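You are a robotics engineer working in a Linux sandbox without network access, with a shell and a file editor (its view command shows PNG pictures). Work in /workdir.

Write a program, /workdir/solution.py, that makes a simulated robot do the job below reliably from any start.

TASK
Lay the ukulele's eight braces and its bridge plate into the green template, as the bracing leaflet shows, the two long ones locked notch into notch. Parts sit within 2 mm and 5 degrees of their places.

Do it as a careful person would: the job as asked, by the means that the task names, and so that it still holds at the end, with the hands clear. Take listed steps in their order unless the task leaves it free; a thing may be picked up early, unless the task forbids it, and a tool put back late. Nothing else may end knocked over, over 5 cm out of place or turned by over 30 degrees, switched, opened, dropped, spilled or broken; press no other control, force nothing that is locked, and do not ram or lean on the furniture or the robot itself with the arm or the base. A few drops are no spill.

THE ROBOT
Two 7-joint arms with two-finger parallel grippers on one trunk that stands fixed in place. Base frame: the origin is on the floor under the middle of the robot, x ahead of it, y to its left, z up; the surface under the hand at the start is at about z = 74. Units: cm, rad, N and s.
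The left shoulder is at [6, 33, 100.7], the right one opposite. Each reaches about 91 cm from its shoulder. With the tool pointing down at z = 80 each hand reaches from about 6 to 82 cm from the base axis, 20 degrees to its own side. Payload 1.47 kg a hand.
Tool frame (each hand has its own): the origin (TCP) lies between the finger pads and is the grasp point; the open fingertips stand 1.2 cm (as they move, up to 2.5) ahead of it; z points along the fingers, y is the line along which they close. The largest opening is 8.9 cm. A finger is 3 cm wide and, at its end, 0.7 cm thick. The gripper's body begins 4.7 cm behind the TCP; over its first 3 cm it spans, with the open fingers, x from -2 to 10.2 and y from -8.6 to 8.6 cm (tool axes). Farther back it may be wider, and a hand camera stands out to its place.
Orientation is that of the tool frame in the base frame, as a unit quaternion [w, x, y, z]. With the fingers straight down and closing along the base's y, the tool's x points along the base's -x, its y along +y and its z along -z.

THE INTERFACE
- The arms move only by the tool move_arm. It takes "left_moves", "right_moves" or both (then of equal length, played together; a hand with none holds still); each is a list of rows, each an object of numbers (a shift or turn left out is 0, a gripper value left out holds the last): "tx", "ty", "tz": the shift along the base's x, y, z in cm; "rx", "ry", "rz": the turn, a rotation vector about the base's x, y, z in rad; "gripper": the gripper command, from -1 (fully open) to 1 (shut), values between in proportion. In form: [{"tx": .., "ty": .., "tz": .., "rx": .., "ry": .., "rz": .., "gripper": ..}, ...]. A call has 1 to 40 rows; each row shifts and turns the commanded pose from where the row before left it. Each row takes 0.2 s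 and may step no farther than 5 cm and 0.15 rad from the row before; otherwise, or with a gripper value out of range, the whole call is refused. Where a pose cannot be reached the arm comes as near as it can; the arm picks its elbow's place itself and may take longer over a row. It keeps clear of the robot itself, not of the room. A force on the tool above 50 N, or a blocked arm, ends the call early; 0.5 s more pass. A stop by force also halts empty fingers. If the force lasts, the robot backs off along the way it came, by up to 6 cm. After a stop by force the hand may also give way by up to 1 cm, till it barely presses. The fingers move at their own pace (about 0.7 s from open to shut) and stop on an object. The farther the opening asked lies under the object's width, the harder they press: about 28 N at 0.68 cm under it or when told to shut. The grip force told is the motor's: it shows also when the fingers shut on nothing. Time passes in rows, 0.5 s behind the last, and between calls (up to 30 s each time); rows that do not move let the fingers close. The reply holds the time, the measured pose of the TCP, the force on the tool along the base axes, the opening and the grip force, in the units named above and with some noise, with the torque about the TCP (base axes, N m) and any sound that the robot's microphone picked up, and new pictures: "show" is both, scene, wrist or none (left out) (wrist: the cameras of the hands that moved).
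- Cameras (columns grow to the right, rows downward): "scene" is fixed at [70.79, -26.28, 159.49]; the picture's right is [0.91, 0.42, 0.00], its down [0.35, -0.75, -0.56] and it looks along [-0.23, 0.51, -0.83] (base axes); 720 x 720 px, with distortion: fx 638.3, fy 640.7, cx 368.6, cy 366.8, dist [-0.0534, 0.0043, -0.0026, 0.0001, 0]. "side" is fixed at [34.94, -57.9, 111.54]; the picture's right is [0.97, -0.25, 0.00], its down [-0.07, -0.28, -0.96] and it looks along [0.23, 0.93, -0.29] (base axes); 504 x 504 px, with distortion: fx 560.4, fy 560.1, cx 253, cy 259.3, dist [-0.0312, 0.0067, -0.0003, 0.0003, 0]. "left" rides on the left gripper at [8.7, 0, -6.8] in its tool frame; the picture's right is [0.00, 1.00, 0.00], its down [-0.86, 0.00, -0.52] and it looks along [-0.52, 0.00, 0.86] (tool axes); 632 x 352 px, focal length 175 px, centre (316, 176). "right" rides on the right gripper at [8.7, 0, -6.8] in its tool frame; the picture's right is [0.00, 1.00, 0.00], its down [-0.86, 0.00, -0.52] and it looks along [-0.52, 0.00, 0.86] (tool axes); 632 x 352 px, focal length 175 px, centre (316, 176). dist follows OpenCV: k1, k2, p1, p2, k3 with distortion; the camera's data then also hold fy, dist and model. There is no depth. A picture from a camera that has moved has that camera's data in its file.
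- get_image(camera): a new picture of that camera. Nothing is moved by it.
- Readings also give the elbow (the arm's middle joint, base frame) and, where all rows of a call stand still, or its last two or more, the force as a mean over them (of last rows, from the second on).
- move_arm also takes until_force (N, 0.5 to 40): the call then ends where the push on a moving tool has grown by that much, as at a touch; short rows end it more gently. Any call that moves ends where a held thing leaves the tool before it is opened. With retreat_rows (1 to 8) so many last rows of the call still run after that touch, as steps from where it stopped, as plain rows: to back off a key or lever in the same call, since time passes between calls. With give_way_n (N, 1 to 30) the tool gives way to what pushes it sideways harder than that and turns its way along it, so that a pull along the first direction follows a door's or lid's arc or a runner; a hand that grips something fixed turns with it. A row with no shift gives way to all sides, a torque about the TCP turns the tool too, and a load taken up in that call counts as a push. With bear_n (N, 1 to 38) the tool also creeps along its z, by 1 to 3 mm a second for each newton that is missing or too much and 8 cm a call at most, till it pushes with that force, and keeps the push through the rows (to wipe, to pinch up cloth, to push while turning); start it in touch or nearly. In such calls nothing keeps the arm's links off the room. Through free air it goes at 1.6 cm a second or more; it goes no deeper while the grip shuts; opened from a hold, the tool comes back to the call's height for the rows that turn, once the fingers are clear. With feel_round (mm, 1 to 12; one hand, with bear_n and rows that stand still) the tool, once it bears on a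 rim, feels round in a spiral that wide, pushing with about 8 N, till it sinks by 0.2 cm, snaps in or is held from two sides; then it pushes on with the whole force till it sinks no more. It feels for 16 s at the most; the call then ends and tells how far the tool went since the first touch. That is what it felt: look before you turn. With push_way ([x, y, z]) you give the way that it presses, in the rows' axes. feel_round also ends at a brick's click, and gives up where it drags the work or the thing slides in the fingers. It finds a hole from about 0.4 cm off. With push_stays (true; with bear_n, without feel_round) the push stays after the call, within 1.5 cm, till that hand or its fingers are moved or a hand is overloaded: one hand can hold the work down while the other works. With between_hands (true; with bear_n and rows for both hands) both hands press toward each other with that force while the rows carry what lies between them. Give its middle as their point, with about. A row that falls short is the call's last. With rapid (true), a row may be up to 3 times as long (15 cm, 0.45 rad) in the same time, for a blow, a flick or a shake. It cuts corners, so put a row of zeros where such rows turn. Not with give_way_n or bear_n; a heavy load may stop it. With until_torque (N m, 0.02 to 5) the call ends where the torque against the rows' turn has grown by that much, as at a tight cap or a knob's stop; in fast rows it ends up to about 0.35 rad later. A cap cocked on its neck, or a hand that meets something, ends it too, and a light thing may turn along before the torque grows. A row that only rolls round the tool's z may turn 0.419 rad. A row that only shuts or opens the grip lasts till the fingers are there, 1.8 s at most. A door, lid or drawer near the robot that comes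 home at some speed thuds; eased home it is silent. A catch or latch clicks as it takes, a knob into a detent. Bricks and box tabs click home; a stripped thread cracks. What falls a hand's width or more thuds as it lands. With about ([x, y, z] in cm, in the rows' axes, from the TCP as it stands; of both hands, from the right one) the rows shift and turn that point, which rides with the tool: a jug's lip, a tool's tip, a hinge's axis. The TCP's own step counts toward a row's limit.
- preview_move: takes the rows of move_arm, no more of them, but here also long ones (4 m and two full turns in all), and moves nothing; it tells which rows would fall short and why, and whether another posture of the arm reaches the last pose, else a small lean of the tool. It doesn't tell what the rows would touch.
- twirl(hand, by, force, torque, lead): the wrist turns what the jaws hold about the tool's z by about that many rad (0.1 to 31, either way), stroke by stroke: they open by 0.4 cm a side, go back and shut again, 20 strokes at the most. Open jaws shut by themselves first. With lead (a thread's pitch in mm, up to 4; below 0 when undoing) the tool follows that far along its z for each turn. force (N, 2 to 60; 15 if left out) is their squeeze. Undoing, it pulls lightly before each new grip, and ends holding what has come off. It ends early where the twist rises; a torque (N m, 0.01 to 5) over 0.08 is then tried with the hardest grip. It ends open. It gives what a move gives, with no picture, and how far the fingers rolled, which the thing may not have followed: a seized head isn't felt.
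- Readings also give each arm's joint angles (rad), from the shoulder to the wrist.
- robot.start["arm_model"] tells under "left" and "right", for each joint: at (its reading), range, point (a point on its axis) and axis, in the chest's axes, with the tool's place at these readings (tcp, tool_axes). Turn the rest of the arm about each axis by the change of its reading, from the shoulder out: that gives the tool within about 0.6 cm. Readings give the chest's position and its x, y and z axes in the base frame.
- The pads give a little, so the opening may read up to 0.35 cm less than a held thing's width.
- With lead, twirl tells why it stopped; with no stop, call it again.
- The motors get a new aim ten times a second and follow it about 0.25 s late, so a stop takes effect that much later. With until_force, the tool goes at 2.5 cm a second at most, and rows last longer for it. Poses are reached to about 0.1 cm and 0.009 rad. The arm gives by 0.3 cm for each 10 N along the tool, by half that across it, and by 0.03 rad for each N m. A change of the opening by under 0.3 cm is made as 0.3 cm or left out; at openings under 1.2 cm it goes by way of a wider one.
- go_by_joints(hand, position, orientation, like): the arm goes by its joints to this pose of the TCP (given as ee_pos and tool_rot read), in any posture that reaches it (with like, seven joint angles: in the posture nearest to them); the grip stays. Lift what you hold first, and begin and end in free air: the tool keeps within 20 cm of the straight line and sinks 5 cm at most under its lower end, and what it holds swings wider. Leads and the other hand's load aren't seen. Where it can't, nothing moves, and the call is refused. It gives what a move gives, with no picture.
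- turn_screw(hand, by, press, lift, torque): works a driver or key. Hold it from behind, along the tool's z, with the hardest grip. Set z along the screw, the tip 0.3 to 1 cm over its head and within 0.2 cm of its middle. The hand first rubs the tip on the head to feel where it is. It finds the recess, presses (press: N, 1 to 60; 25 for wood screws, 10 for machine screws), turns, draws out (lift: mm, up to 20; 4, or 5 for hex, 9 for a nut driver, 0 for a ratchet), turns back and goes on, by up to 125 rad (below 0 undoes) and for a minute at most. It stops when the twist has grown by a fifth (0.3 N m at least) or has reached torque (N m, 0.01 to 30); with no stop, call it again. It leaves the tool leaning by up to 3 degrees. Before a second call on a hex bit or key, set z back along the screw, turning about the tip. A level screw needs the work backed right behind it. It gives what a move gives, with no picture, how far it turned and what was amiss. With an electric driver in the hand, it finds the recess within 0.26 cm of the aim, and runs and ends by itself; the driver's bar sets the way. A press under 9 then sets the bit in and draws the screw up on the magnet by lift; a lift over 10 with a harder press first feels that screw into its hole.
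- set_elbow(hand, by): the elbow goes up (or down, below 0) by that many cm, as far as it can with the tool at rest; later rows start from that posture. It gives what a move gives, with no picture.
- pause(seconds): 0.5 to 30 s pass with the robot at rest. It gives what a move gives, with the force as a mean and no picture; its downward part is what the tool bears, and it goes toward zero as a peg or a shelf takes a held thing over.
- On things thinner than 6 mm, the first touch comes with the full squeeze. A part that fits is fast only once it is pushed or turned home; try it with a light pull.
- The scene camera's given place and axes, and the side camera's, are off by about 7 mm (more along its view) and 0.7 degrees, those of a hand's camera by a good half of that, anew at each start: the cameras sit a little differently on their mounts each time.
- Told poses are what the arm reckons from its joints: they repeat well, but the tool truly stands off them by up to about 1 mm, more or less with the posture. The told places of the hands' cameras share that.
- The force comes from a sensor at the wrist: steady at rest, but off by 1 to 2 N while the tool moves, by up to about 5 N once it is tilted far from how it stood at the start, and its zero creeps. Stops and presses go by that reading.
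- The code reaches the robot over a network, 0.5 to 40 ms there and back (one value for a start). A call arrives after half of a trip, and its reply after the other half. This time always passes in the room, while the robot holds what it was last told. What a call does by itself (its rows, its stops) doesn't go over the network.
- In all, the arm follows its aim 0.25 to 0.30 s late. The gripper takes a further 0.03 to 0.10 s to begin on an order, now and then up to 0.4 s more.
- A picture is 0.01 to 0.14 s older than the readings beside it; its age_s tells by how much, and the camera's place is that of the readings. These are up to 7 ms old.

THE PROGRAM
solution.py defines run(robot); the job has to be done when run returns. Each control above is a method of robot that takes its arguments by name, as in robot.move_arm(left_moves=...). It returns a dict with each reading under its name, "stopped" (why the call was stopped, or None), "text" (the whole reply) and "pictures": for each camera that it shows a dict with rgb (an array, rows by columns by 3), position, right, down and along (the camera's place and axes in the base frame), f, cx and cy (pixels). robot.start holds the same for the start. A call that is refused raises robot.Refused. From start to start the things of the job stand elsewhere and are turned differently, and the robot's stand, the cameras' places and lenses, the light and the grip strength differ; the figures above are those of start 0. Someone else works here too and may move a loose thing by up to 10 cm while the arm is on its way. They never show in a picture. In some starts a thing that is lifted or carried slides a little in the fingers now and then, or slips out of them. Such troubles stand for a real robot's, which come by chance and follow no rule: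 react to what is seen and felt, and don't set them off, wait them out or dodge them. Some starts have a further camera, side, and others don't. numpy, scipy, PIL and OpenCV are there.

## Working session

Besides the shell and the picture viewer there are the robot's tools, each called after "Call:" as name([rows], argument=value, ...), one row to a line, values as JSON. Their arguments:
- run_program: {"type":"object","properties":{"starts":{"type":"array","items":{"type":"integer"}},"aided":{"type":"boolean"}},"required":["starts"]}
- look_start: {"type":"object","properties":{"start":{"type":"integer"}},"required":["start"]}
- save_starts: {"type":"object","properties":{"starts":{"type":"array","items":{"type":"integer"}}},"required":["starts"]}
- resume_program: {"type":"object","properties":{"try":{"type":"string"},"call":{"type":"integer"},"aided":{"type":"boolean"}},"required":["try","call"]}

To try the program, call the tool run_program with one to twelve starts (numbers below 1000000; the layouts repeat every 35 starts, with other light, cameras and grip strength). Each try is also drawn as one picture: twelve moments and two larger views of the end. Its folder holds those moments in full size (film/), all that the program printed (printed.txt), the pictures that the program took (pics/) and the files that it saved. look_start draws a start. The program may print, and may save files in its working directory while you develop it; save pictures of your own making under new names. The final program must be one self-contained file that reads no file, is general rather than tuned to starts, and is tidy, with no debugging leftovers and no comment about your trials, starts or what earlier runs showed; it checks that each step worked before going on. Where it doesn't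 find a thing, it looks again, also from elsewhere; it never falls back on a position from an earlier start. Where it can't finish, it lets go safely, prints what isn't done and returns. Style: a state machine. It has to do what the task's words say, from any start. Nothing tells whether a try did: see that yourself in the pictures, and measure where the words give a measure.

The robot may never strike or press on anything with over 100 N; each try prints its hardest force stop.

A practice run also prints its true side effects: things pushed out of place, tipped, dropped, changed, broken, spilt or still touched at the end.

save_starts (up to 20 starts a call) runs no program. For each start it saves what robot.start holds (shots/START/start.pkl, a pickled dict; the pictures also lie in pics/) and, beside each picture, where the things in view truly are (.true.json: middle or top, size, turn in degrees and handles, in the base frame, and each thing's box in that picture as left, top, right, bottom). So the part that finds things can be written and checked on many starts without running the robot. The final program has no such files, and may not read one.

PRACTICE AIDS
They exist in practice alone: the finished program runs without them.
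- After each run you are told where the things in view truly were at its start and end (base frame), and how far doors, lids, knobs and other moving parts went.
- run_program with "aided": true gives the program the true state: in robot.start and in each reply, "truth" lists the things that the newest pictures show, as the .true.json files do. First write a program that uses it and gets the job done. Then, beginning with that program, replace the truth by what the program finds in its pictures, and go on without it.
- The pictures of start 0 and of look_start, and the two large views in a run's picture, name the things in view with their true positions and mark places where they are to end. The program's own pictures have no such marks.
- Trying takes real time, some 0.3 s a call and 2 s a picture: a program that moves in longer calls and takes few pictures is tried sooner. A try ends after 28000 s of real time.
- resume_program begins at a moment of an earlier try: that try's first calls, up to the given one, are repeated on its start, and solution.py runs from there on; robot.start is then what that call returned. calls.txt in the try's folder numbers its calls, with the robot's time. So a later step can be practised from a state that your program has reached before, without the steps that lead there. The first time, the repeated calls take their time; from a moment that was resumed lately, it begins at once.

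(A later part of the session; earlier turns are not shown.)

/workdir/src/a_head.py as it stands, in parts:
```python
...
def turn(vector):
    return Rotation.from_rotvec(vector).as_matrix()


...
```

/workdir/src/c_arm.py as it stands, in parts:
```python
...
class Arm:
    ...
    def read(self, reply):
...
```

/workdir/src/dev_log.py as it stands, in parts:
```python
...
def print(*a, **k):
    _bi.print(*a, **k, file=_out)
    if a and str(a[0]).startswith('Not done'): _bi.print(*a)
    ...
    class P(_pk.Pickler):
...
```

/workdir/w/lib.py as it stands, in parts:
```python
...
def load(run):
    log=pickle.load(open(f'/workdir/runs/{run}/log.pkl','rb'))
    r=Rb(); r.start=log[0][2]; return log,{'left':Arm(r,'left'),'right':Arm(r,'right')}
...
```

```bash
cd /workdir; cat > w/fk.py <<'E'
def fk(model,q,chest):
    R=np.eye(3); t=np.zeros(3); pts=[]; axs=[]
    for j,qq in zip(model['joints'],q):
        p=R@np.array(j['point'])+t; a=R@np.array(j['axis']); pts.append(p+chest); axs.append(a)
        M=turn(a*(qq-j['at'])); R=M@R; t=M@(t-p)+p
    return np.array(pts),np.array(axs),R@np.array(model['tcp'])+t+chest
E
python3 - <<'E'
exec(open('/workdir/w/lib.py').read()); exec(open('/workdir/w/fk.py').read())
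log,A=load('046_start145')
M=log[0][2]['arm_model']['left']; print(M if 'joints' not in M else [ (j['range']) for j in M['joints']], list(M))
for i in (0,44,45,46,48):
    o=log[i][2]; P,Ax,tcp=fk(M,o['left_joint angles'],np.array(o['chest position'])); print(i,P.round(1).tolist(),tcp.round(1),o['left_elbow'])
E
ls runs/046_start145/film | head -20
```

```text
{'at': [-1.10549, -0.392, 0.79255, 2.16142, 0.2913, 1.27793, 2.70317], 'range': [[-3.05433, 3.05433], [-2.02458, 2.05949], [-3.05433, 3.05433], [-0.05236, 3.15905], [-3.05433, 3.05433], [-1.65806, 3.10669], [-3.05433, 3.05433]], 'point': [[6.0, 33.0, 0.0], [6.0, 33.0, 0.0], [0.98, 23.0, 27.08], [5.85, 24.36, 28.49], [38.4, 37.2, 25.59], [38.4, 37.2, 25.59], [45.26, 40.4, 15.87]], 'axis': [[0.0, 0.0, -1.0], [-0.8937, 0.4487, 0.0], [0.1714, 0.3414, -0.9242], [-0.332, 0.9032, 0.272], [-0.8659, -0.4062, 0.292], [-0.4255, 0.905, -0.0028], [0.0019, 0.004, 1.0]], 'slides': [False, False, False, False, False, False, False], 'tcp': [45.23, 40.34, 0.89], 'tool_axes': [[-1.0, -0.0011, 0.0019], [-0.0011, 1.0, -0.004], [-0.0019, -0.004, -1.0]]} ['at', 'range', 'point', 'axis', 'slides', 'tcp', 'tool_axes']
00_0s.png
01_32s.png
02_60s.png
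03_83s.png
04_111s.png
05_143s.png
06_169s.png
07_212s.png
08_268s.png
09_335s.png
10_414s.png
11_502s.pngTraceback (most recent call last):
  File "<stdin>", line 5, in <module>
  File "<string>", line 3, in fk
KeyError: 'joints'
```

View /workdir/runs/046_start145/film.png

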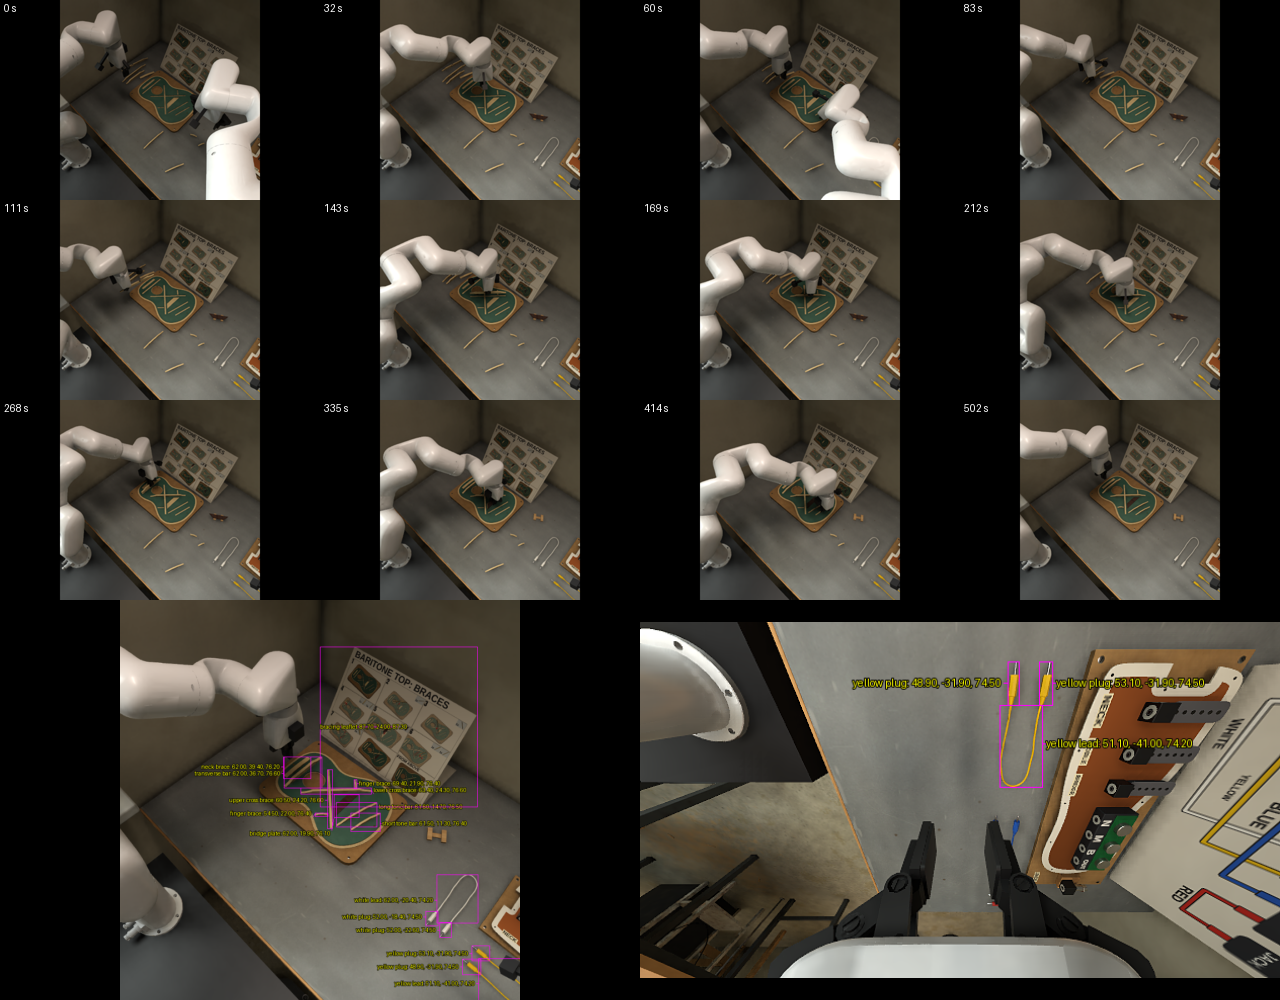

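```bash
cd /workdir && ls && wc -l src/* && cat build.sh final.py && cat src/c_arm.py
```

```text
build.sh
final.py
pics
runs
shots
solution.py
src
src_bak1
src_bak2
src_bak3
src_bak4
src_bak5
src_bak6
src_bak7
src_bak8
start0
w
    48 src/a_head.py
   162 src/b_model.py
   213 src/c_arm.py
   219 src/d_view.py
    86 src/dev_log.py
   349 src/e_parts.py
   105 src/f_room.py
   406 src/g_plan.py
   725 src/h_job.py
    34 src/x_drag.py
    22 src/x_drop.py
    17 src/x_drop2.py
    22 src/x_ins.py
    39 src/x_inv.py
    17 src/x_lock.py
    17 src/x_probe.py
    30 src/x_survey.py
  2511 total
#!/bin/sh
cd /workdir; cat src/[a-c]_*.py src/d_view.py src/[e-k]_*.py src/dev_log.py $1 > solution.py; python3 -c "import solution"
import glob,re
files=sorted(f for f in glob.glob('/workdir/src/[a-k]_*.py') if not f.endswith('dev_log.py'))
text='\n\n\n'.join(''.join(l for l in open(f) if not l.rstrip().endswith('# dev')).strip('\n') for f in files)+'\n'
text=re.sub(r'\n{4,}','\n\n\n',text)
text=re.sub(r'\n{3}(?=    )','\n\n',text)
open('/workdir/solution.py','w').write(text)
# ---------------------------------------------------------------- the arms

SHOULDER = {"left": np.array([6.0, 33.0, 100.7]), "right": np.array([6.0, -33.0, 100.7])}
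WRIST_MIDDLE = -np.pi          # tool yaw less the arm's heading, with the last joint at zero
WRIST_RANGE = rad(155)
CAMERA_ON_TOOL = np.array([8.7, 0.0, -6.8])
GIVE = 0.03                    # cm for each N along the tool
ARM_REACH = 64.0               # shoulder to wrist joint, not quite stretched


def heading(hand, p):
    return np.arctan2(p[1] - SHOULDER[hand][1], p[0] - SHOULDER[hand][0])


def wound(hand, p, yaw):
    """The same yaw, in the winding that the last joint allows at p."""
    middle = heading(hand, p) + WRIST_MIDDLE
    return middle + wrap(yaw - middle)


def attitude(yaw, tilt=(0.0, 0.0)):
    """Tool axes for a yaw and a lean (about the tool's x and y) off straight down."""
    return about_z(yaw) @ DOWN @ turn([tilt[0], tilt[1], 0.0])


def yaw_and_tilt(axes):
    lean = np.cross(-UP, axes[:, 2])
    lean *= np.arccos(np.clip(-axes[2, 2], -1, 1)) / max(np.linalg.norm(lean), 1e-9)
    upright = turn(-lean) @ axes
    return np.arctan2(-upright[1, 0], -upright[0, 0]), (upright.T @ lean)[:2]


def pose_of(frame):
    return (frame.origin, *yaw_and_tilt(frame.axes))


def between(a, b, t):
    """The pose at that share of the way from a to b. The lean changes evenly in the base's axes."""
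    p, yaw = (u + t * (v - u) for u, v in zip(a[:2], b[:2]))
    leans = [attitude(pose[1])[:, :2] @ pose[2] for pose in (a, b)]
    return p, yaw, (leans[0] + t * (leans[1] - leans[0])) @ attitude(yaw)[:, :2]


def in_reach(hand, p, yaw, tilt=(0.0, 0.0), slack=0.0):
    if abs(wrap(yaw - heading(hand, p) - WRIST_MIDDLE)) > WRIST_RANGE:
        return False
    if hand == "right" and heading(hand, p) > 1.05:          # under the parked left arm
        return False
    axis = attitude(yaw, tilt)[:, 2]
    flange = p - 24.7 * axis - SHOULDER[hand]
    across = flange - (flange @ axis) * axis
    wrist = flange - 7.6 * across / np.linalg.norm(across)
    span = np.linalg.norm(wrist)
    if not 28.0 < span < ARM_REACH + slack:
        return False
    rise = np.arcsin(wrist[2] / span) + np.arccos(min(1.0, (span ** 2 - 346) / (59.5 * span)))
    return np.cos(rise) > -0.2                   # the upper arm does not lean far back


def grip_for(opening):
    return float(np.clip(1.0 - opening / 4.44, -1.0, 1.0))


def tip_ahead(opening):
    """How far the fingertips stand ahead of the TCP."""
    return float(np.interp(opening, [0, 1.1, 1.8, 2.6, 4.4, 8.9], [2.43, 2.50, 2.53, 2.51, 2.36, 1.22]))


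class Slipped(Exception):
    """The held part has left the fingers."""


class Arm:
    """One arm, moved to absolute poses. Keeps track of the commanded pose."""

    def __init__(self, robot, hand):
        self.robot, self.hand = robot, hand
        self.held = None               # the part in the fingers, in the tool frame
        self.camera_error = np.zeros(6)
        self.white_balance = np.ones(3, np.float32)
        self.read(robot.start)
        self.resync()

    def read(self, reply):
        self.reply = reply
        w, x, y, z = reply[self.hand + "_tool_rot"]
        self.R = Rotation.from_quat([x, y, z, w]).as_matrix()
        self.p = np.array(reply[self.hand + "_ee_pos"], float)
        self.force = np.array(reply.get(self.hand + "_mean force", reply[self.hand + "_ft_force"]), float)
        self.opening = reply[self.hand + "_opening"]
        self.joints = np.array(reply[self.hand + "_joint angles"], float)

    def resync(self):
        """Takes the measured pose as the commanded one."""
        yaw, self.tilt = yaw_and_tilt(self.R)
        self.aim, self.yaw = self.p.copy(), wound(self.hand, self.p, yaw)

    @property
    def frame(self):
        return Frame(self.p, self.R)

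    @property
    def pose(self):
        return self.aim, self.yaw, self.tilt

    def rows(self, p, yaw, tilt, step):
        lean = np.linalg.norm(attitude(yaw, tilt)[:, 2] - attitude(self.yaw, self.tilt)[:, 2])
        swing = np.hypot(yaw - self.yaw, lean)
        n = max(1, int(np.ceil(max(np.linalg.norm(p - self.aim) / step, swing / 0.12))))
        while True:
            axes = [attitude(*between(self.pose, (p, yaw, tilt), t)[1:]) for t in np.linspace(0, 1, n + 1)]
            turns = [turn_of(b @ a.T) for a, b in zip(axes, axes[1:])]
            if np.linalg.norm(turns, axis=1).max() < 0.145:
                break
            n += 1
        keys = ("tx", "ty", "tz", "rx", "ry", "rz")
        rows = [dict(zip(keys, map(float, np.r_[(p - self.aim) / n, by]))) for by in turns]
        self.aim, self.yaw, self.tilt = p, yaw, tilt
        return rows

    def send(self, rows, **options):
        """Plays the rows. False where the move was stopped on its way."""
        for first in range(0, len(rows), 40):
            last = first + 40 >= len(rows)
            extra = {k: v for k, v in options.items() if last or k != "show"}
            self.read(self.robot.move_arm(**{self.hand + "_moves": rows[first:first + 40]}, **extra))
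            if self.held and (self.opening < 0.2 or "left the tool" in (self.reply["stopped"] or "")):
                self.resync()
                raise Slipped
            if self.reply["stopped"] or "out of reach" in self.reply["text"]:
                aim = self.pose
                self.resync()
                if "on the row's line" in self.reply["text"]:
                    way = np.array([rows[0][key] for key in ("tx", "ty", "tz")])
                    self.aim, self.yaw, self.tilt = aim[0] + way * (way @ (self.p - aim[0])) / (way @ way), *aim[1:]
                    if "bear_n" in options:
                        self.aim[2] = self.p[2]
                return False
        if "bear_n" in options:
            self.aim[2] = self.p[2] - GIVE * options["bear_n"]
        return True

    def off_aim(self):
        """How far the tool stands from its commanded pose, as the shift of a point 12 cm out."""
        angle = np.linalg.norm(turn_of(self.R.T @ attitude(self.yaw, self.tilt)))
        return max(np.linalg.norm(self.p - self.aim), 12 * angle)

    def move(self, *poses, step=4.0, opening=None, rest=0, **options):
        """Goes through poses (position, yaw, tilt); what a pose leaves out stays."""
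        rows = []
        for pose in poses:
            p, yaw, tilt = (tuple(pose) + (None, None))[:3]
            p = np.array(p, float)
            rows += self.rows(p, self.yaw if yaw is None else wound(self.hand, p, yaw),
                              self.tilt if tilt is None else np.array(tilt, float), step)
        rows += [{} for _ in range(rest)]
        if opening is not None:
            rows[0]["gripper"] = grip_for(opening)
        return self.send(rows, **options)

    def shift(self, by, **options):
        return self.move((self.aim + by,), **options)

    def set_opening(self, opening):
        rows = [{"gripper": grip_for(opening)}, {}]
        if not self.send(rows):                  # a stop halts the fingers on their way
            self.send(rows)

    def let_go(self, gap):
        width, self.held = max(self.held.kind.width, self.opening), None
        self.set_opening(width + 2 * gap)

    def back_off(self, by):
        return self.shift(-by * self.R[:, 2], step=2.5)

    def feel(self, way, force=2.5, step=0.12, **options):
        """Moves slowly that way. True if it met something."""
        if not self.shift(way, step=step, until_force=force, **options):
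            return True
        way = way / np.linalg.norm(way)
        short = (self.aim - self.p) @ way
        if short > 0.25:
            self.aim = self.aim - short * way
        return short > 0.25

    def slide(self, way, usual, **options):
        """Feels along that way for a wall. A stop well short of the usual distance is tried again."""
        start, length = self.p, np.linalg.norm(way)
        if not self.feel(way, step=0.08, **options):
            return False
        gone = (self.p - start) @ way / length
        return gone > 0.7 * usual or self.feel(way * (1 - gone / length), step=0.08, **options)

    def askew(self):
        return abs(self.joints[2]) > 0.25

    def set_posture(self, p, yaw, tilt=(0.0, 0.0)):
        """Goes to a pose by the joints, with the elbow upright and the wrist unwound."""
        side = 1.0 if self.hand == "right" else -1.0
        twist = wrap(yaw - heading(self.hand, p) - WRIST_MIDDLE)
        like = [side * heading(self.hand, p), 0.1, 0.0, 1.9, 0.0, 1.1, -side * twist]
        x, y, z, w = Rotation.from_matrix(attitude(yaw, tilt)).as_quat()
        try:
            self.read(self.robot.go_by_joints(hand=self.hand, position=[float(v) for v in p],
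                                              orientation=[float(v) for v in (w, x, y, z)],
                                              like=[float(v) for v in like]))
        except self.robot.Refused:
            return
        self.aim, self.yaw, self.tilt = np.array(p, float), wound(self.hand, p, yaw), np.array(tilt, float)
        if self.off_aim() > 0.3:
            self.resync()
```

```bash
cd /workdir && cat src/h_job.py | head -520
```

```text
# ---------------------------------------------------------------- the job

TABLE_GUESS = 74.0
DRAG_PRESS = 10.0
KINDS = (LOWER, NECK, TRANSVERSE, PLATE, LONG_TONE, SHORT_TONE, FINGER)     # UPPER has LOWER's outline

# Poses of the hands, and places of the camera that looks for the template, in the base frame.
RIGHT_PARKED = (np.array([42.0, -42.0, 95.0]), rad(-90), (0.0, 0.0))
LEFT_READY = (np.array([52.0, 30.0, 97.0]), rad(-180), (0.0, 0.0))
FIRST_LOOKS = ((70.0, 28.0, 102.0), (68.0, 40.0, 99.0), (68.0, 15.0, 99.0), (58.0, 28.0, 105.0))

# Places of the camera, from the template's middle: x, y, z, and the hand's yaw and pitch in degrees.
OVER_TEMPLATE = ((-6, 5, 19, -45, 0), (6, 5, 19, -135, 0), (3, 0, 21, -180, 25),
                 (6, -6, 19, -225, 0), (-6, -6, 19, -310, 0))
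LEFT_SURVEY = ((2, -17, 24, -225, 20), (-18, -10, 22, -90, 15), (-18, 16, 22, -90, 15), (0, 26, 22, -90, 20))
RIGHT_OVER_TEMPLATE = ((-8, -14, 22, -90, 20), (-6, -16, 20, -135, 25))
RIGHT_SURVEY = ((14, -30, 21, -160, 20), (-10, -28, 22, -90, 20))
INSPECTION = ((-3, -9, 15, -135, 10), (3, 0, 15, -135, 10), (0, 9, 15, -90, 10))


def bearing(force):
    return {"bear_n": force, "push_way": [0, 0, -1]}


def by_outline(kind):
    """The kind as which a part is first seen."""
    return LOWER if kind.standing.notch else kind.standing


def pinched(part, tool):
    """The part in the tool frame, once the fingers have centred it and squared it between them."""
    frame = tool.relative(part.frame)
    index = int(np.argmax(np.abs(frame.axes[1, :2])))            # 0 where it is held by its ends
    across = frame.axes[:, index] * np.sign(frame.axes[1, index])
    axes = turn(np.cross(across, [0, 1, 0]) / np.sinc(np.arccos(min(across[1], 1)) / np.pi)) @ frame.axes
    middle = frame.into(np.zeros(3)) * [index, 0, 0] + UP * part.kind.height / 2
    return Part(part.kind, Frame(frame.out(middle) * [1, 0, 1] - axes @ middle, axes))


class GiveUp(Exception):
    """The job cannot be finished."""


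class Job:
    """A state machine: each state is a method that returns the next one."""

    def __init__(self, robot):
        self.robot = robot
        self.left, self.right = Arm(robot, "left"), Arm(robot, "right")
        self.arm = self.left           # the one at work; the other is parked
        self.template = self.room = self.rest = None
        self.loose = []                # parts outside their slots, as last seen
        self.laid = {}                 # slot: part
        self.doubtful = []             # slots whose parts are to be felt again
        self.searched = []             # places that were looked at in vain
        self.blocked = []              # places on the table that proved to be taken
        self.slot = self.part = self.grasp = None
        self.attempts = Counter()

    # ---- keeping track

    @property
    def seat(self):
        return seat_of(self.room, self.slot)

    def count(self, what, limit):
        """How often this has been tried before; gives up beyond the limit."""
        self.attempts[self.slot, what] += 1
        if self.attempts[self.slot, what] > limit:
            raise GiveUp(f"could not {what}")
        return self.attempts[self.slot, what] - 1

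    def over_slot(self, frame):
        off = self.seat.relative(frame)
        return np.linalg.norm(off.origin[:2]) < 1.5 and abs(wrap(off.yaw, np.pi)) < 0.3

    def others(self):
        """All things but the part in work."""
        things = [part for part in self.loose if part is not self.part] + list(self.laid.values())
        return things + [self.rest] * (self.rest is not None)

    def missing(self, kind):
        known = sum(by_outline(part.kind) is by_outline(kind) for part in self.loose + list(self.laid.values()))
        return known < sum(by_outline(slot.kind) is by_outline(kind) for slot in SLOTS)

    def is_new(self, part):
        return not any(overlap(part, old) for old in self.loose)

    def note(self, parts):
        """Takes newly seen parts into the list, in place of what was believed to lie there."""
        for part in parts:
            for old in [old for old in self.loose if overlap(old, part)]:
                if old.notch_known and part.kind.notch:
                    part.kind, part.notch_known = old.kind, True
                    if part.frame.axes[:, 0] @ old.frame.axes[:, 0] < 0:
                        part.frame = part.frame.half_turned()
                self.loose.remove(old)
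            self.loose.append(part)
            if part.kind is PLATE and part.frame.origin[2] > self.room.table + 0.4:
                self.rest = Part(REST, Frame.level(part.frame.origin, self.room.table, part.frame.yaw))

    def doubt_near(self, part):
        """Laid parts near this one may have been disturbed."""
        self.doubtful = [slot for slot in reversed(SLOTS) if slot in self.laid and (
            slot in self.doubtful or part.distance(self.laid[slot].points()).min() < 2.0)]

    def shun(self, grasp):
        self.room.shunned += (grasp,)

    # ---- moving and looking

    def parking_pose(self, arm):
        x, y, _ = self.template.origin
        return (np.array([x - 6, y + 10, 92.0]), rad(-90), (0.0, 0.0)) if arm is self.left else RIGHT_PARKED

    def use(self, hand):
        arm = self.left if hand == "left" else self.right
        if arm is not self.arm:
            self.reach(self.parking_pose(self.arm))
            self.arm = arm
        return arm

    def travel(self, pose, **options):
        """Goes to a pose through free air, keeping the elbow upright. False if the hand did not get there."""
        arm, (p, yaw, tilt) = self.arm, pose
        if self.room and p[1] > self.room.wall - 18 and abs(wound(arm.hand, p, yaw) - arm.yaw) > 0.6:
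            x, _, z = self.template.origin                       # a long turn swings the elbow out: not by the wall
            stop = np.array([min(p[0], x - 4), self.room.wall - 24, z + 12])
            if in_reach(arm.hand, stop, yaw, tilt):
                self.travel((stop, yaw, tilt))
        route = clear_route(self.room, arm, pose) if self.room else [arm.pose, pose]
        if arm.askew() and np.linalg.norm(arm.tilt) < 1.0 and (self.room is None or self.room.clearance(
                Frame(route[0][0], arm.R).out(hand_points(round(arm.opening, 1))), []) > 1.5):
            arm.move(route.pop(0))
            arm.set_posture(*arm.pose)
        arrived = arm.move(*route, **options) and arm.off_aim() < 0.6
        if arm.off_aim() > 0.2:
            arm.resync()
        return arrived

    def reach(self, pose, **options):
        """Travels to a pose; failing that, once more from open air and in a fresh posture."""
        if self.travel(pose, **options):
            return True
        print("NOT ARRIVED", self.arm.p, pose, self.arm.reply["text"][:200])  # dev
        hub = self.template.out(np.array(HUB[self.arm.hand]) + 13 * UP)
        self.arm.back_off(2.0)
        if self.travel((hub, self.arm.yaw, (0.0, 0.0))):
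            self.arm.set_posture(hub, self.arm.yaw)
        return self.travel(pose, **options)

    def view(self):
        if self.arm.hand not in self.arm.reply["pictures"]:
            self.arm.send([{}], show="wrist")
        return View(self.arm)

    def look(self, camera, yaw, pitch):
        """A view from that place of the camera."""
        tilt = (0.0, pitch)
        self.travel((camera - attitude(yaw, tilt) @ CAMERA_ON_TOOL, yaw, tilt), rest=1, show="wrist")
        return self.view()

    def survey(self, places, again=0):
        """Views from places round the template, each time from a little elsewhere and with the hand turned."""
        origin = self.template.origin + again * np.array([-1.5, -1.0, 2.0])
        return [self.look(origin + place, rad(yaw - 30 * again * np.sign(yaw + 180)), rad(pitch))
                for *place, yaw, pitch in places]

    def look_at(self, part, height, aside):
        """A view of a part from above it or beside it, by whichever hand gets there best."""
        target, options = part.middle, []
        camera = at(target[:2] + aside * unit(part.frame.yaw + np.pi / 2), target[2] + height)
        for hand, yaw, pitch in product(("left", "right"), rad(np.arange(-180, 180, 15)), rad([0, 15, 30, 45])):
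            arm, axes = self.left if hand == "left" else self.right, attitude(yaw, (0.0, pitch))
            p = camera - axes @ CAMERA_ON_TOOL
            x, y, z = (target - camera) @ axes @ turn([0.0, -0.545, 0.0])
            if in_reach(hand, p, yaw, (0.0, pitch)) and 0.1 * z < x < 0.7 * z and abs(y) < 1.3 * z:
                points = p + hand_points(0.0) @ axes.T
                if min(self.room.clearance(points, self.loose), points[:, 2].min() - self.room.table) > 1.0:
                    cost = 0.3 * abs(wound(hand, p, yaw) - arm.yaw) + abs(x / z - 0.4) + abs(y / z) + pitch
                    cost += 0.06 * part.kind.length * abs(np.cos(yaw - part.frame.yaw))  # the picture is wide
                    options.append((cost + 5 * (arm is not self.arm), hand, yaw, pitch))
        if not options:
            return None
        _, hand, yaw, pitch = min(options)
        if self.use(hand).opening > 0.2:
            self.arm.set_opening(0.0)
        return self.look(camera, yaw, pitch)

    def balance_white(self, views):
        x, y, _ = self.template.origin
        colours, seen = Plan(x - 32, x - 16, y - 35, y + 25, TABLE_GUESS, 0.5).paint(views)
        if seen.any():
            grey = np.median(colours[seen], 0) / self.arm.white_balance
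            self.arm.white_balance = grey.mean() / grey

    # ---- states: measuring the place of work

    def get_ready(self):
        for arm, pose in ((self.right, RIGHT_PARKED), (self.left, LEFT_READY)):
            arm.set_posture(*pose)
            arm.set_opening(0.0)
        return self.locate_template

    def locate_template(self):
        camera, z = FIRST_LOOKS[self.count("find the template", len(FIRST_LOOKS))], TABLE_GUESS + TEMPLATE_OVER_TABLE
        rough = find_template(self.look(np.array(camera), rad(-180), 0.0), z)
        self.template = rough and Frame.level(rough.origin, z, rough.yaw)
        return self.measure_template if rough else self.locate_template

    def measure_template(self):
        """Feels the template's height, and fits its place and the left camera's mounting to views from all round."""
        arm, again = self.arm, self.count("measure the template and what stands round it", 6) % 3
        views = self.survey(OVER_TEMPLATE, again)
        self.balance_white(views)
        spot = self.template.out(np.array([-5.5, 0.5, tip_ahead(0.0)]))
        arm.move((spot + 6 * UP, rad(-270), (0.0, 0.0)), (spot + 1.5 * UP,))
        felt = arm.feel(-3.0 * UP, force=3)
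        self.template.origin[2] = arm.p[2] - tip_ahead(0.0)
        arm.shift(12 * UP)
        if felt:
            around = self.survey(LEFT_SURVEY, again)
            template = calibrate(views + around, self.template, [1, 1, 1e-3, 1e-5, 1e-5, 0.05])
            if template:
                self.template = template
                return partial(self.measure_room, views, around)
        return self.measure_template

    def measure_room(self, views, around):
        table = self.template.origin[2] - TEMPLATE_OVER_TABLE
        wall = find_wall(around[-1], self.template, table)
        leaflet = find_leaflet(views[1:4] + around[:1], self.template, table)
        if wall is None or leaflet is None:
            return self.measure_template
        self.room = Room(self.template, wall, leaflet)
        self.note(find_parts(views + around, self.room, KINDS))
        return self.measure_right_camera

    def measure_right_camera(self):
        self.use("right")
        for again in range(3):
            views = self.survey(RIGHT_OVER_TEMPLATE, again)
            self.balance_white(views)
            if calibrate(views, self.template, [1e-3, 1e-3, 1e-3, 1e-5, 1e-5, 1e-4]):
                break
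        parts = find_parts(views + self.survey(RIGHT_SURVEY), self.room, KINDS)
        self.note([part for part in parts if part.middle[1] < self.template.origin[1] - 20 or self.is_new(part)])
        return self.take_stock

    def take_stock(self):
        """Looks over the table once more for parts that the hands may have hidden."""
        for hand, places in (("right", RIGHT_SURVEY), ("left", LEFT_SURVEY)):
            if any(self.missing(kind) for kind in KINDS):
                self.use(hand)
                self.note(list(filter(self.is_new, find_parts(self.survey(places, 1), self.room, KINDS))))
        return self.next_slot

    # ---- states: finding the part

    def next_slot(self):
        self.part, self.searched, self.room.shunned = None, [], ()
        if self.doubtful:
            self.slot = self.doubtful.pop(0)
            return self.press
        self.slot = next((slot for slot in SLOTS if slot not in self.laid), None)
        return self.find_part if self.slot else self.inspect

    def find_part(self):
        kind = self.slot.kind
        fits = [part for part in self.loose if part.kind is kind
                or (by_outline(part.kind) is by_outline(kind) and not part.notch_known)]
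        if not fits:
            return self.search
        self.part = min(fits, key=lambda part: (not part.stray, not part.notch_known,
                                                np.linalg.norm(part.middle - SHOULDER["left"])))
        if self.part.glimpsed:
            return self.examine
        unsure = self.part.kind.notch and not self.part.notch_known and not self.part.stray
        return self.find_notch if unsure else self.choose_grasp

    def newcomers(self, views, kind):
        """The parts of that kind that the views show and that are not known yet. The other parts are noted."""
        parts = [part for part in find_parts(views, self.room, KINDS + postures(kind)[1:])
                 if part.kind is PLATE or not (self.rest and overlap(part, self.rest))]
        new = [part for part in parts if by_outline(part.kind) is kind
               and not any(by_outline(old.kind) is kind and overlap(old, part) for old in self.loose)]
        settled = [old for old in self.loose if not (old.glimpsed or old.stray or old.kind.toppled)]
        besides = [part for part in parts if part not in new and not part.kind.toppled]
        for part in besides:
            part.glimpsed = not any(by_outline(old.kind) is part.kind and overlap(old, part) for old in settled)
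        self.note(besides)
        return new

    def leads(self, kind, again):
        """Looks over the whole table for a part of that kind, and then for anything that might be one."""
        views, hints = [], []
        for hand, places in (("left", OVER_TEMPLATE[1::3] + LEFT_SURVEY), ("right", RIGHT_SURVEY)):
            self.use(hand).set_opening(0.0)
            seen = self.survey(places, again)
            yield from self.newcomers(seen, kind)
            views += seen
        for view in views:
            rest = unexplained(view, self.room, kind, self.others())
            hints += likely_places([rest], kind, view.camera.origin, 20.0, [self.room.table + 2.0])
        for _, frame in sorted(hints, key=lambda hint: -hint[0]):
            yield Part(kind, frame)

    def search(self):
        """Follows up the best lead to the part that has not been tried yet."""
        kind = by_outline(self.slot.kind)
        again = self.count("find the " + self.slot.kind.name, 8) % 3
        if not self.missing(kind):               # one cross brace was taken for the other
            for part in self.loose:
                part.notch_known = False
            return self.find_part
        for part in self.leads(kind, again):
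            if all(np.linalg.norm((part.middle - place)[:2]) > 3.0 for place in self.searched):
                self.part = part
                self.loose.append(part)
                self.searched.append(part.middle)
                return self.examine
        self.searched = []
        return self.search

    def examine(self, unseen_from=None):
        """The part may not be as it was believed to lie: looks at that place from above and from both sides."""
        self.count("keep track of the " + self.slot.kind.name, 20)
        believed, kind, self.part = self.part, by_outline(self.part.kind), None
        self.loose.remove(believed)
        views, found = [], []
        for height, aside in ((21.0, 0.0), (15.0, 9.0), (15.0, -9.0)):
            view = self.look_at(found[0] if found else believed, height, aside)
            if view:
                views.append(view)
                found += [part for part in self.newcomers([view], kind)
                          if np.linalg.norm(part.middle - believed.middle) < 14.0]
        part = next(filter(None, (true_posture(views, self.room, part) for part in found)), None)
        if part:
            part = level_or_propped(views, self.room, part, self.others())
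        elif views:
            part = find_stray(views, self.room, kind, believed.middle, self.others())
        if unseen_from and not (part and np.linalg.norm(part.middle - believed.middle) > 1.0):
            self.shun(unseen_from)
        if part and part.stray:
            self.loose.append(part)
            self.doubt_near(part)
        elif part:
            self.note([part])
            return self.next_slot if self.doubtful else self.find_part
        elif self.over_slot(believed.frame) and not believed.stray:      # it may have fallen in
            return partial(self.press, suspect=True)
        return self.find_part

    def find_notch(self):
        """Tells the two cross braces apart, and which way round they lie."""
        again = self.count("make out the notch", 12) % 3
        side = np.sign(self.part.frame.into(self.template.origin)[1])
        for aside in (11.0, -11.0, 7.0, -7.0):
            view = self.look_at(self.part, 14.0 + again, side * aside)
            if view is None:
                continue
            part = fit_part([view], self.part, ON_A_LEVEL, (5, 3, 2), [self.room.table_mask(view)])
            top, under = notch_side(view, part, "top"), notch_side(view, part, "under")
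            print("notch", round(top, 2), round(under, 2), round(part.certainty(1), 2))  # dev
            if part.score > 0.6 and max(abs(top), abs(under)) > 0.25:
                self.part.kind = LOWER if abs(top) > abs(under) else UPPER
                self.part.frame = part.frame if max(top, under, key=abs) > 0 else part.frame.half_turned()
                self.part.notch_known = True
                return self.find_part
        return self.examine

    # ---- states: getting hold of it

    def choose_grasp(self):
        self.count("get a hold on the " + self.slot.kind.name, 20)
        room, part, things = self.room, self.part, self.others()
        if self.rest and not part.stray and self.rest.distance(part.frame.out(np.array([2.0, 0.0, -0.1]))) < 0:
            things.remove(self.rest)             # the plate lies on it
        if part.stray:
            best = stray_grasp(room, part, things)
        else:
            best = direct_grasp(room, part, self.slot, things, self.laid.values())
        self.grasp = (best or end_grasp(room, part, things) or any_grasp(room, part, things)
                      or any_drag(room, part, things) or any_grasp(room, part, things, tight=True))
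        if self.grasp is None:
            room.shunned = ()
            return self.examine
        return self.approach

    def approach(self):
        """Brings the hand short of the grasp, and measures the part again from there."""
        grasp, part = self.grasp, self.part
        self.use(grasp.hand)
        short = replace(grasp, p=grasp.backed_off(LOOK_FROM)) if part.stray else grasp.lookout(self.room, part)
        if not self.reach(short.pose, opening=grasp.opening, rest=1, show="wrist"):
            self.shun(grasp)
            return self.choose_grasp
        if not part.stray:
            view = self.view()
            masks = [self.room.table_mask(view)]
            fit = fit_part([view], part, ON_A_LEVEL, (8, 5, 3, 2), masks)
            print("off", part.frame.into(fit.frame.origin)[:2].round(1), round(fit.certainty(1), 2), end=" ")  # dev
            if fit.certainty(1) < 0.5:           # it has been moved, or this is a poor view of it
                return partial(self.examine, grasp)
            self.grasp, part.frame = grasp.carried(part.frame, fit.frame), fit.frame
        if grasp.drag is None:
            return self.take
        return self.push if grasp.run_up else self.drag

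    def descend(self, above, below):
        """Comes down to the grasp and feels on; how high over it the fingers have ended."""
        arm, grasp = self.arm, self.grasp
        arm.move((grasp.backed_off(LOOK_FROM), grasp.yaw, grasp.tilt), (grasp.backed_off(2.4),))
        if arm.move((grasp.backed_off(above),), step=0.5, until_force=6) and above:
            arm.feel(grasp.p - below * UP - arm.aim)
        off = arm.p - grasp.p
        print("down", off.round(2), end=" ")  # dev
        return off[2] if np.linalg.norm(off[:2]) < 0.4 else np.inf

    def missed(self):
        self.shun(self.grasp)
        self.arm.move((self.grasp.backed_off(LOOK_FROM),), step=2.5)
        return self.examine

    def push(self):
        """Pushes the part along its length toward the open."""
        arm, grasp, frame = self.arm, self.grasp, self.part.frame
        if self.descend(0.6, 0.3) > 0.25:
            return self.missed
        start, way = at(grasp.p, arm.p[2] + 0.12), frame.axes[:, 0] * np.sign(frame.axes[:, 0] @ grasp.drag)
        if not arm.move((start,), (start + (grasp.run_up + grasp.drag @ way) * way,), step=0.4, until_force=10):
            self.shun(grasp)
        print("PUSH", grasp.drag.round(1), round(grasp.run_up, 1), (arm.p - start).round(1), arm.force)  # dev
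        self.part.frame = Frame(frame.origin + max((arm.p - start) @ way - grasp.run_up, 0.0) * way, frame.axes)
        behind = arm.p - 0.4 * way
        arm.move((behind,), (behind - LOOK_FROM * arm.R[:, 2],), step=1.5)
        return self.choose_grasp

    def drag(self):
        """Draws the part toward the open with the fingertips on its top, as long as they stay on it."""
        arm, shift = self.arm, self.grasp.drag
        if abs(self.descend(0.8, 0.6)) > 0.35:
            return self.missed
        start, stretches = arm.p, int(np.ceil(np.linalg.norm(shift) / 2.0))
        for _ in range(3):
            if arm.force[2] < DRAG_PRESS - 1.5:
                arm.shift(-0.045 * (DRAG_PRESS - arm.force[2]) * UP, step=0.1, rest=2)
        print("N%.1f" % arm.force[2], end=" ")  # dev
        for _ in range(stretches):
            moved = arm.shift(shift / stretches, step=0.25, rest=2, until_force=DRAG_PRESS)
            print("n%.1f" % arm.force[2], end=" ")  # dev
            sideways = abs((arm.p - start) @ self.part.frame.axes[:, 1])
            if not moved or arm.force[2] < 0.4 * DRAG_PRESS or sideways > 3 * self.part.kind.width:
                break
        print("DRAG", shift.round(1), (arm.p - start).round(1), arm.force)  # dev
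        self.part.frame = Frame(self.part.frame.origin + (arm.p - start) * [1, 1, 0], self.part.frame.axes)
        over = at(arm.p, arm.p[2] + 1.0)
        arm.move((over,), (over - 3.5 * arm.R[:, 2],), step=1.0)
        return self.choose_grasp

    def take(self):
        arm, part = self.arm, self.part
        if part.stray:
            high = self.descend(1.0, 0.6 if part.kind is PLATE else 0.2) - 0.2
        elif part.kind is PLATE or self.grasp.by_ends:           # too thin, unless the fingertips are right down
            high = self.descend(0.6, 0.3)
        else:
            high = self.descend(0.0, 0.0)
        if high > 0.3:
            return self.missed
        arm.set_opening(0.0)
        width = part.kind.length if self.grasp.by_ends else part.kind.width
        if arm.opening < 0.2 and part.kind is PLATE and self.over_slot(part.frame):      # it lies flush
            return self.release
        if arm.opening < 0.2 or (abs(arm.opening - width + 0.1) > 0.3 and not part.stray):
            print("WRONG WIDTH", arm.opening)  # dev
            arm.set_opening(self.grasp.opening)
            return self.missed
        arm.held = pinched(part, arm.frame)
        arm.shift(2.0 * UP, step=1.0)
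        if not self.grasp.direct:
            return self.set_aside
        return self.hand_over if part.kind.toppled else self.align

    def dropped(self):
        """The part has left the fingers."""
        arm = self.arm
        fell = arm.frame.then(arm.held.frame)
        self.part.kind, self.part.notch_known, arm.held = arm.held.kind, False, None
        on_board = outside_board(self.template, fell.origin) < 0
        self.part.frame = Frame.level(fell.origin, self.template.origin[2] if on_board else self.room.table, fell.yaw)
        arm.set_opening(self.grasp.opening)
        arm.back_off(LOOK_FROM)
        return self.examine

    def set_aside(self, before=0.0):
        """Puts the part down on the open table, to be taken afresh."""
        self.count("put the " + self.slot.kind.name + " down", 12)
        arm, part, things = self.arm, self.part, self.others() + self.blocked
        there = parking_place(self.room, arm, self.slot, things, self.laid.values())
        if there is None:
            raise GiveUp("no room to put the " + part.kind.name + " down")
        p, yaw, tilt = pose_of(there.frame.then(arm.held.frame.inverse()))
        p[2] = max(p[2], self.room.table - (finger_points(arm.opening) @ attitude(yaw, tilt)[2]).min())
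        if not self.reach((p + 2.0 * UP, yaw, tilt)):
            self.blocked.append(there)
            return self.set_aside
        if arm.move((p + 0.9 * UP,), step=0.5, until_force=5):
            arm.feel(-1.8 * UP, force=3)
        print("aside", (arm.p - p).round(2), end=" ")  # dev
        high = arm.p[2] - p[2]
        if high > 0.35 + 0.5 * part.stray:       # something lies there, or the part has slid down in the fingers
            self.blocked.append(there)
            arm.shift(2.0 * UP)
            if abs(high - before) > 0.2:
                return partial(self.set_aside, high)
            arm.feel(-2.5 * UP, force=3)
        unsure = part.stray or part.kind is not there.kind
        part.kind, part.frame = there.kind, there.frame
```

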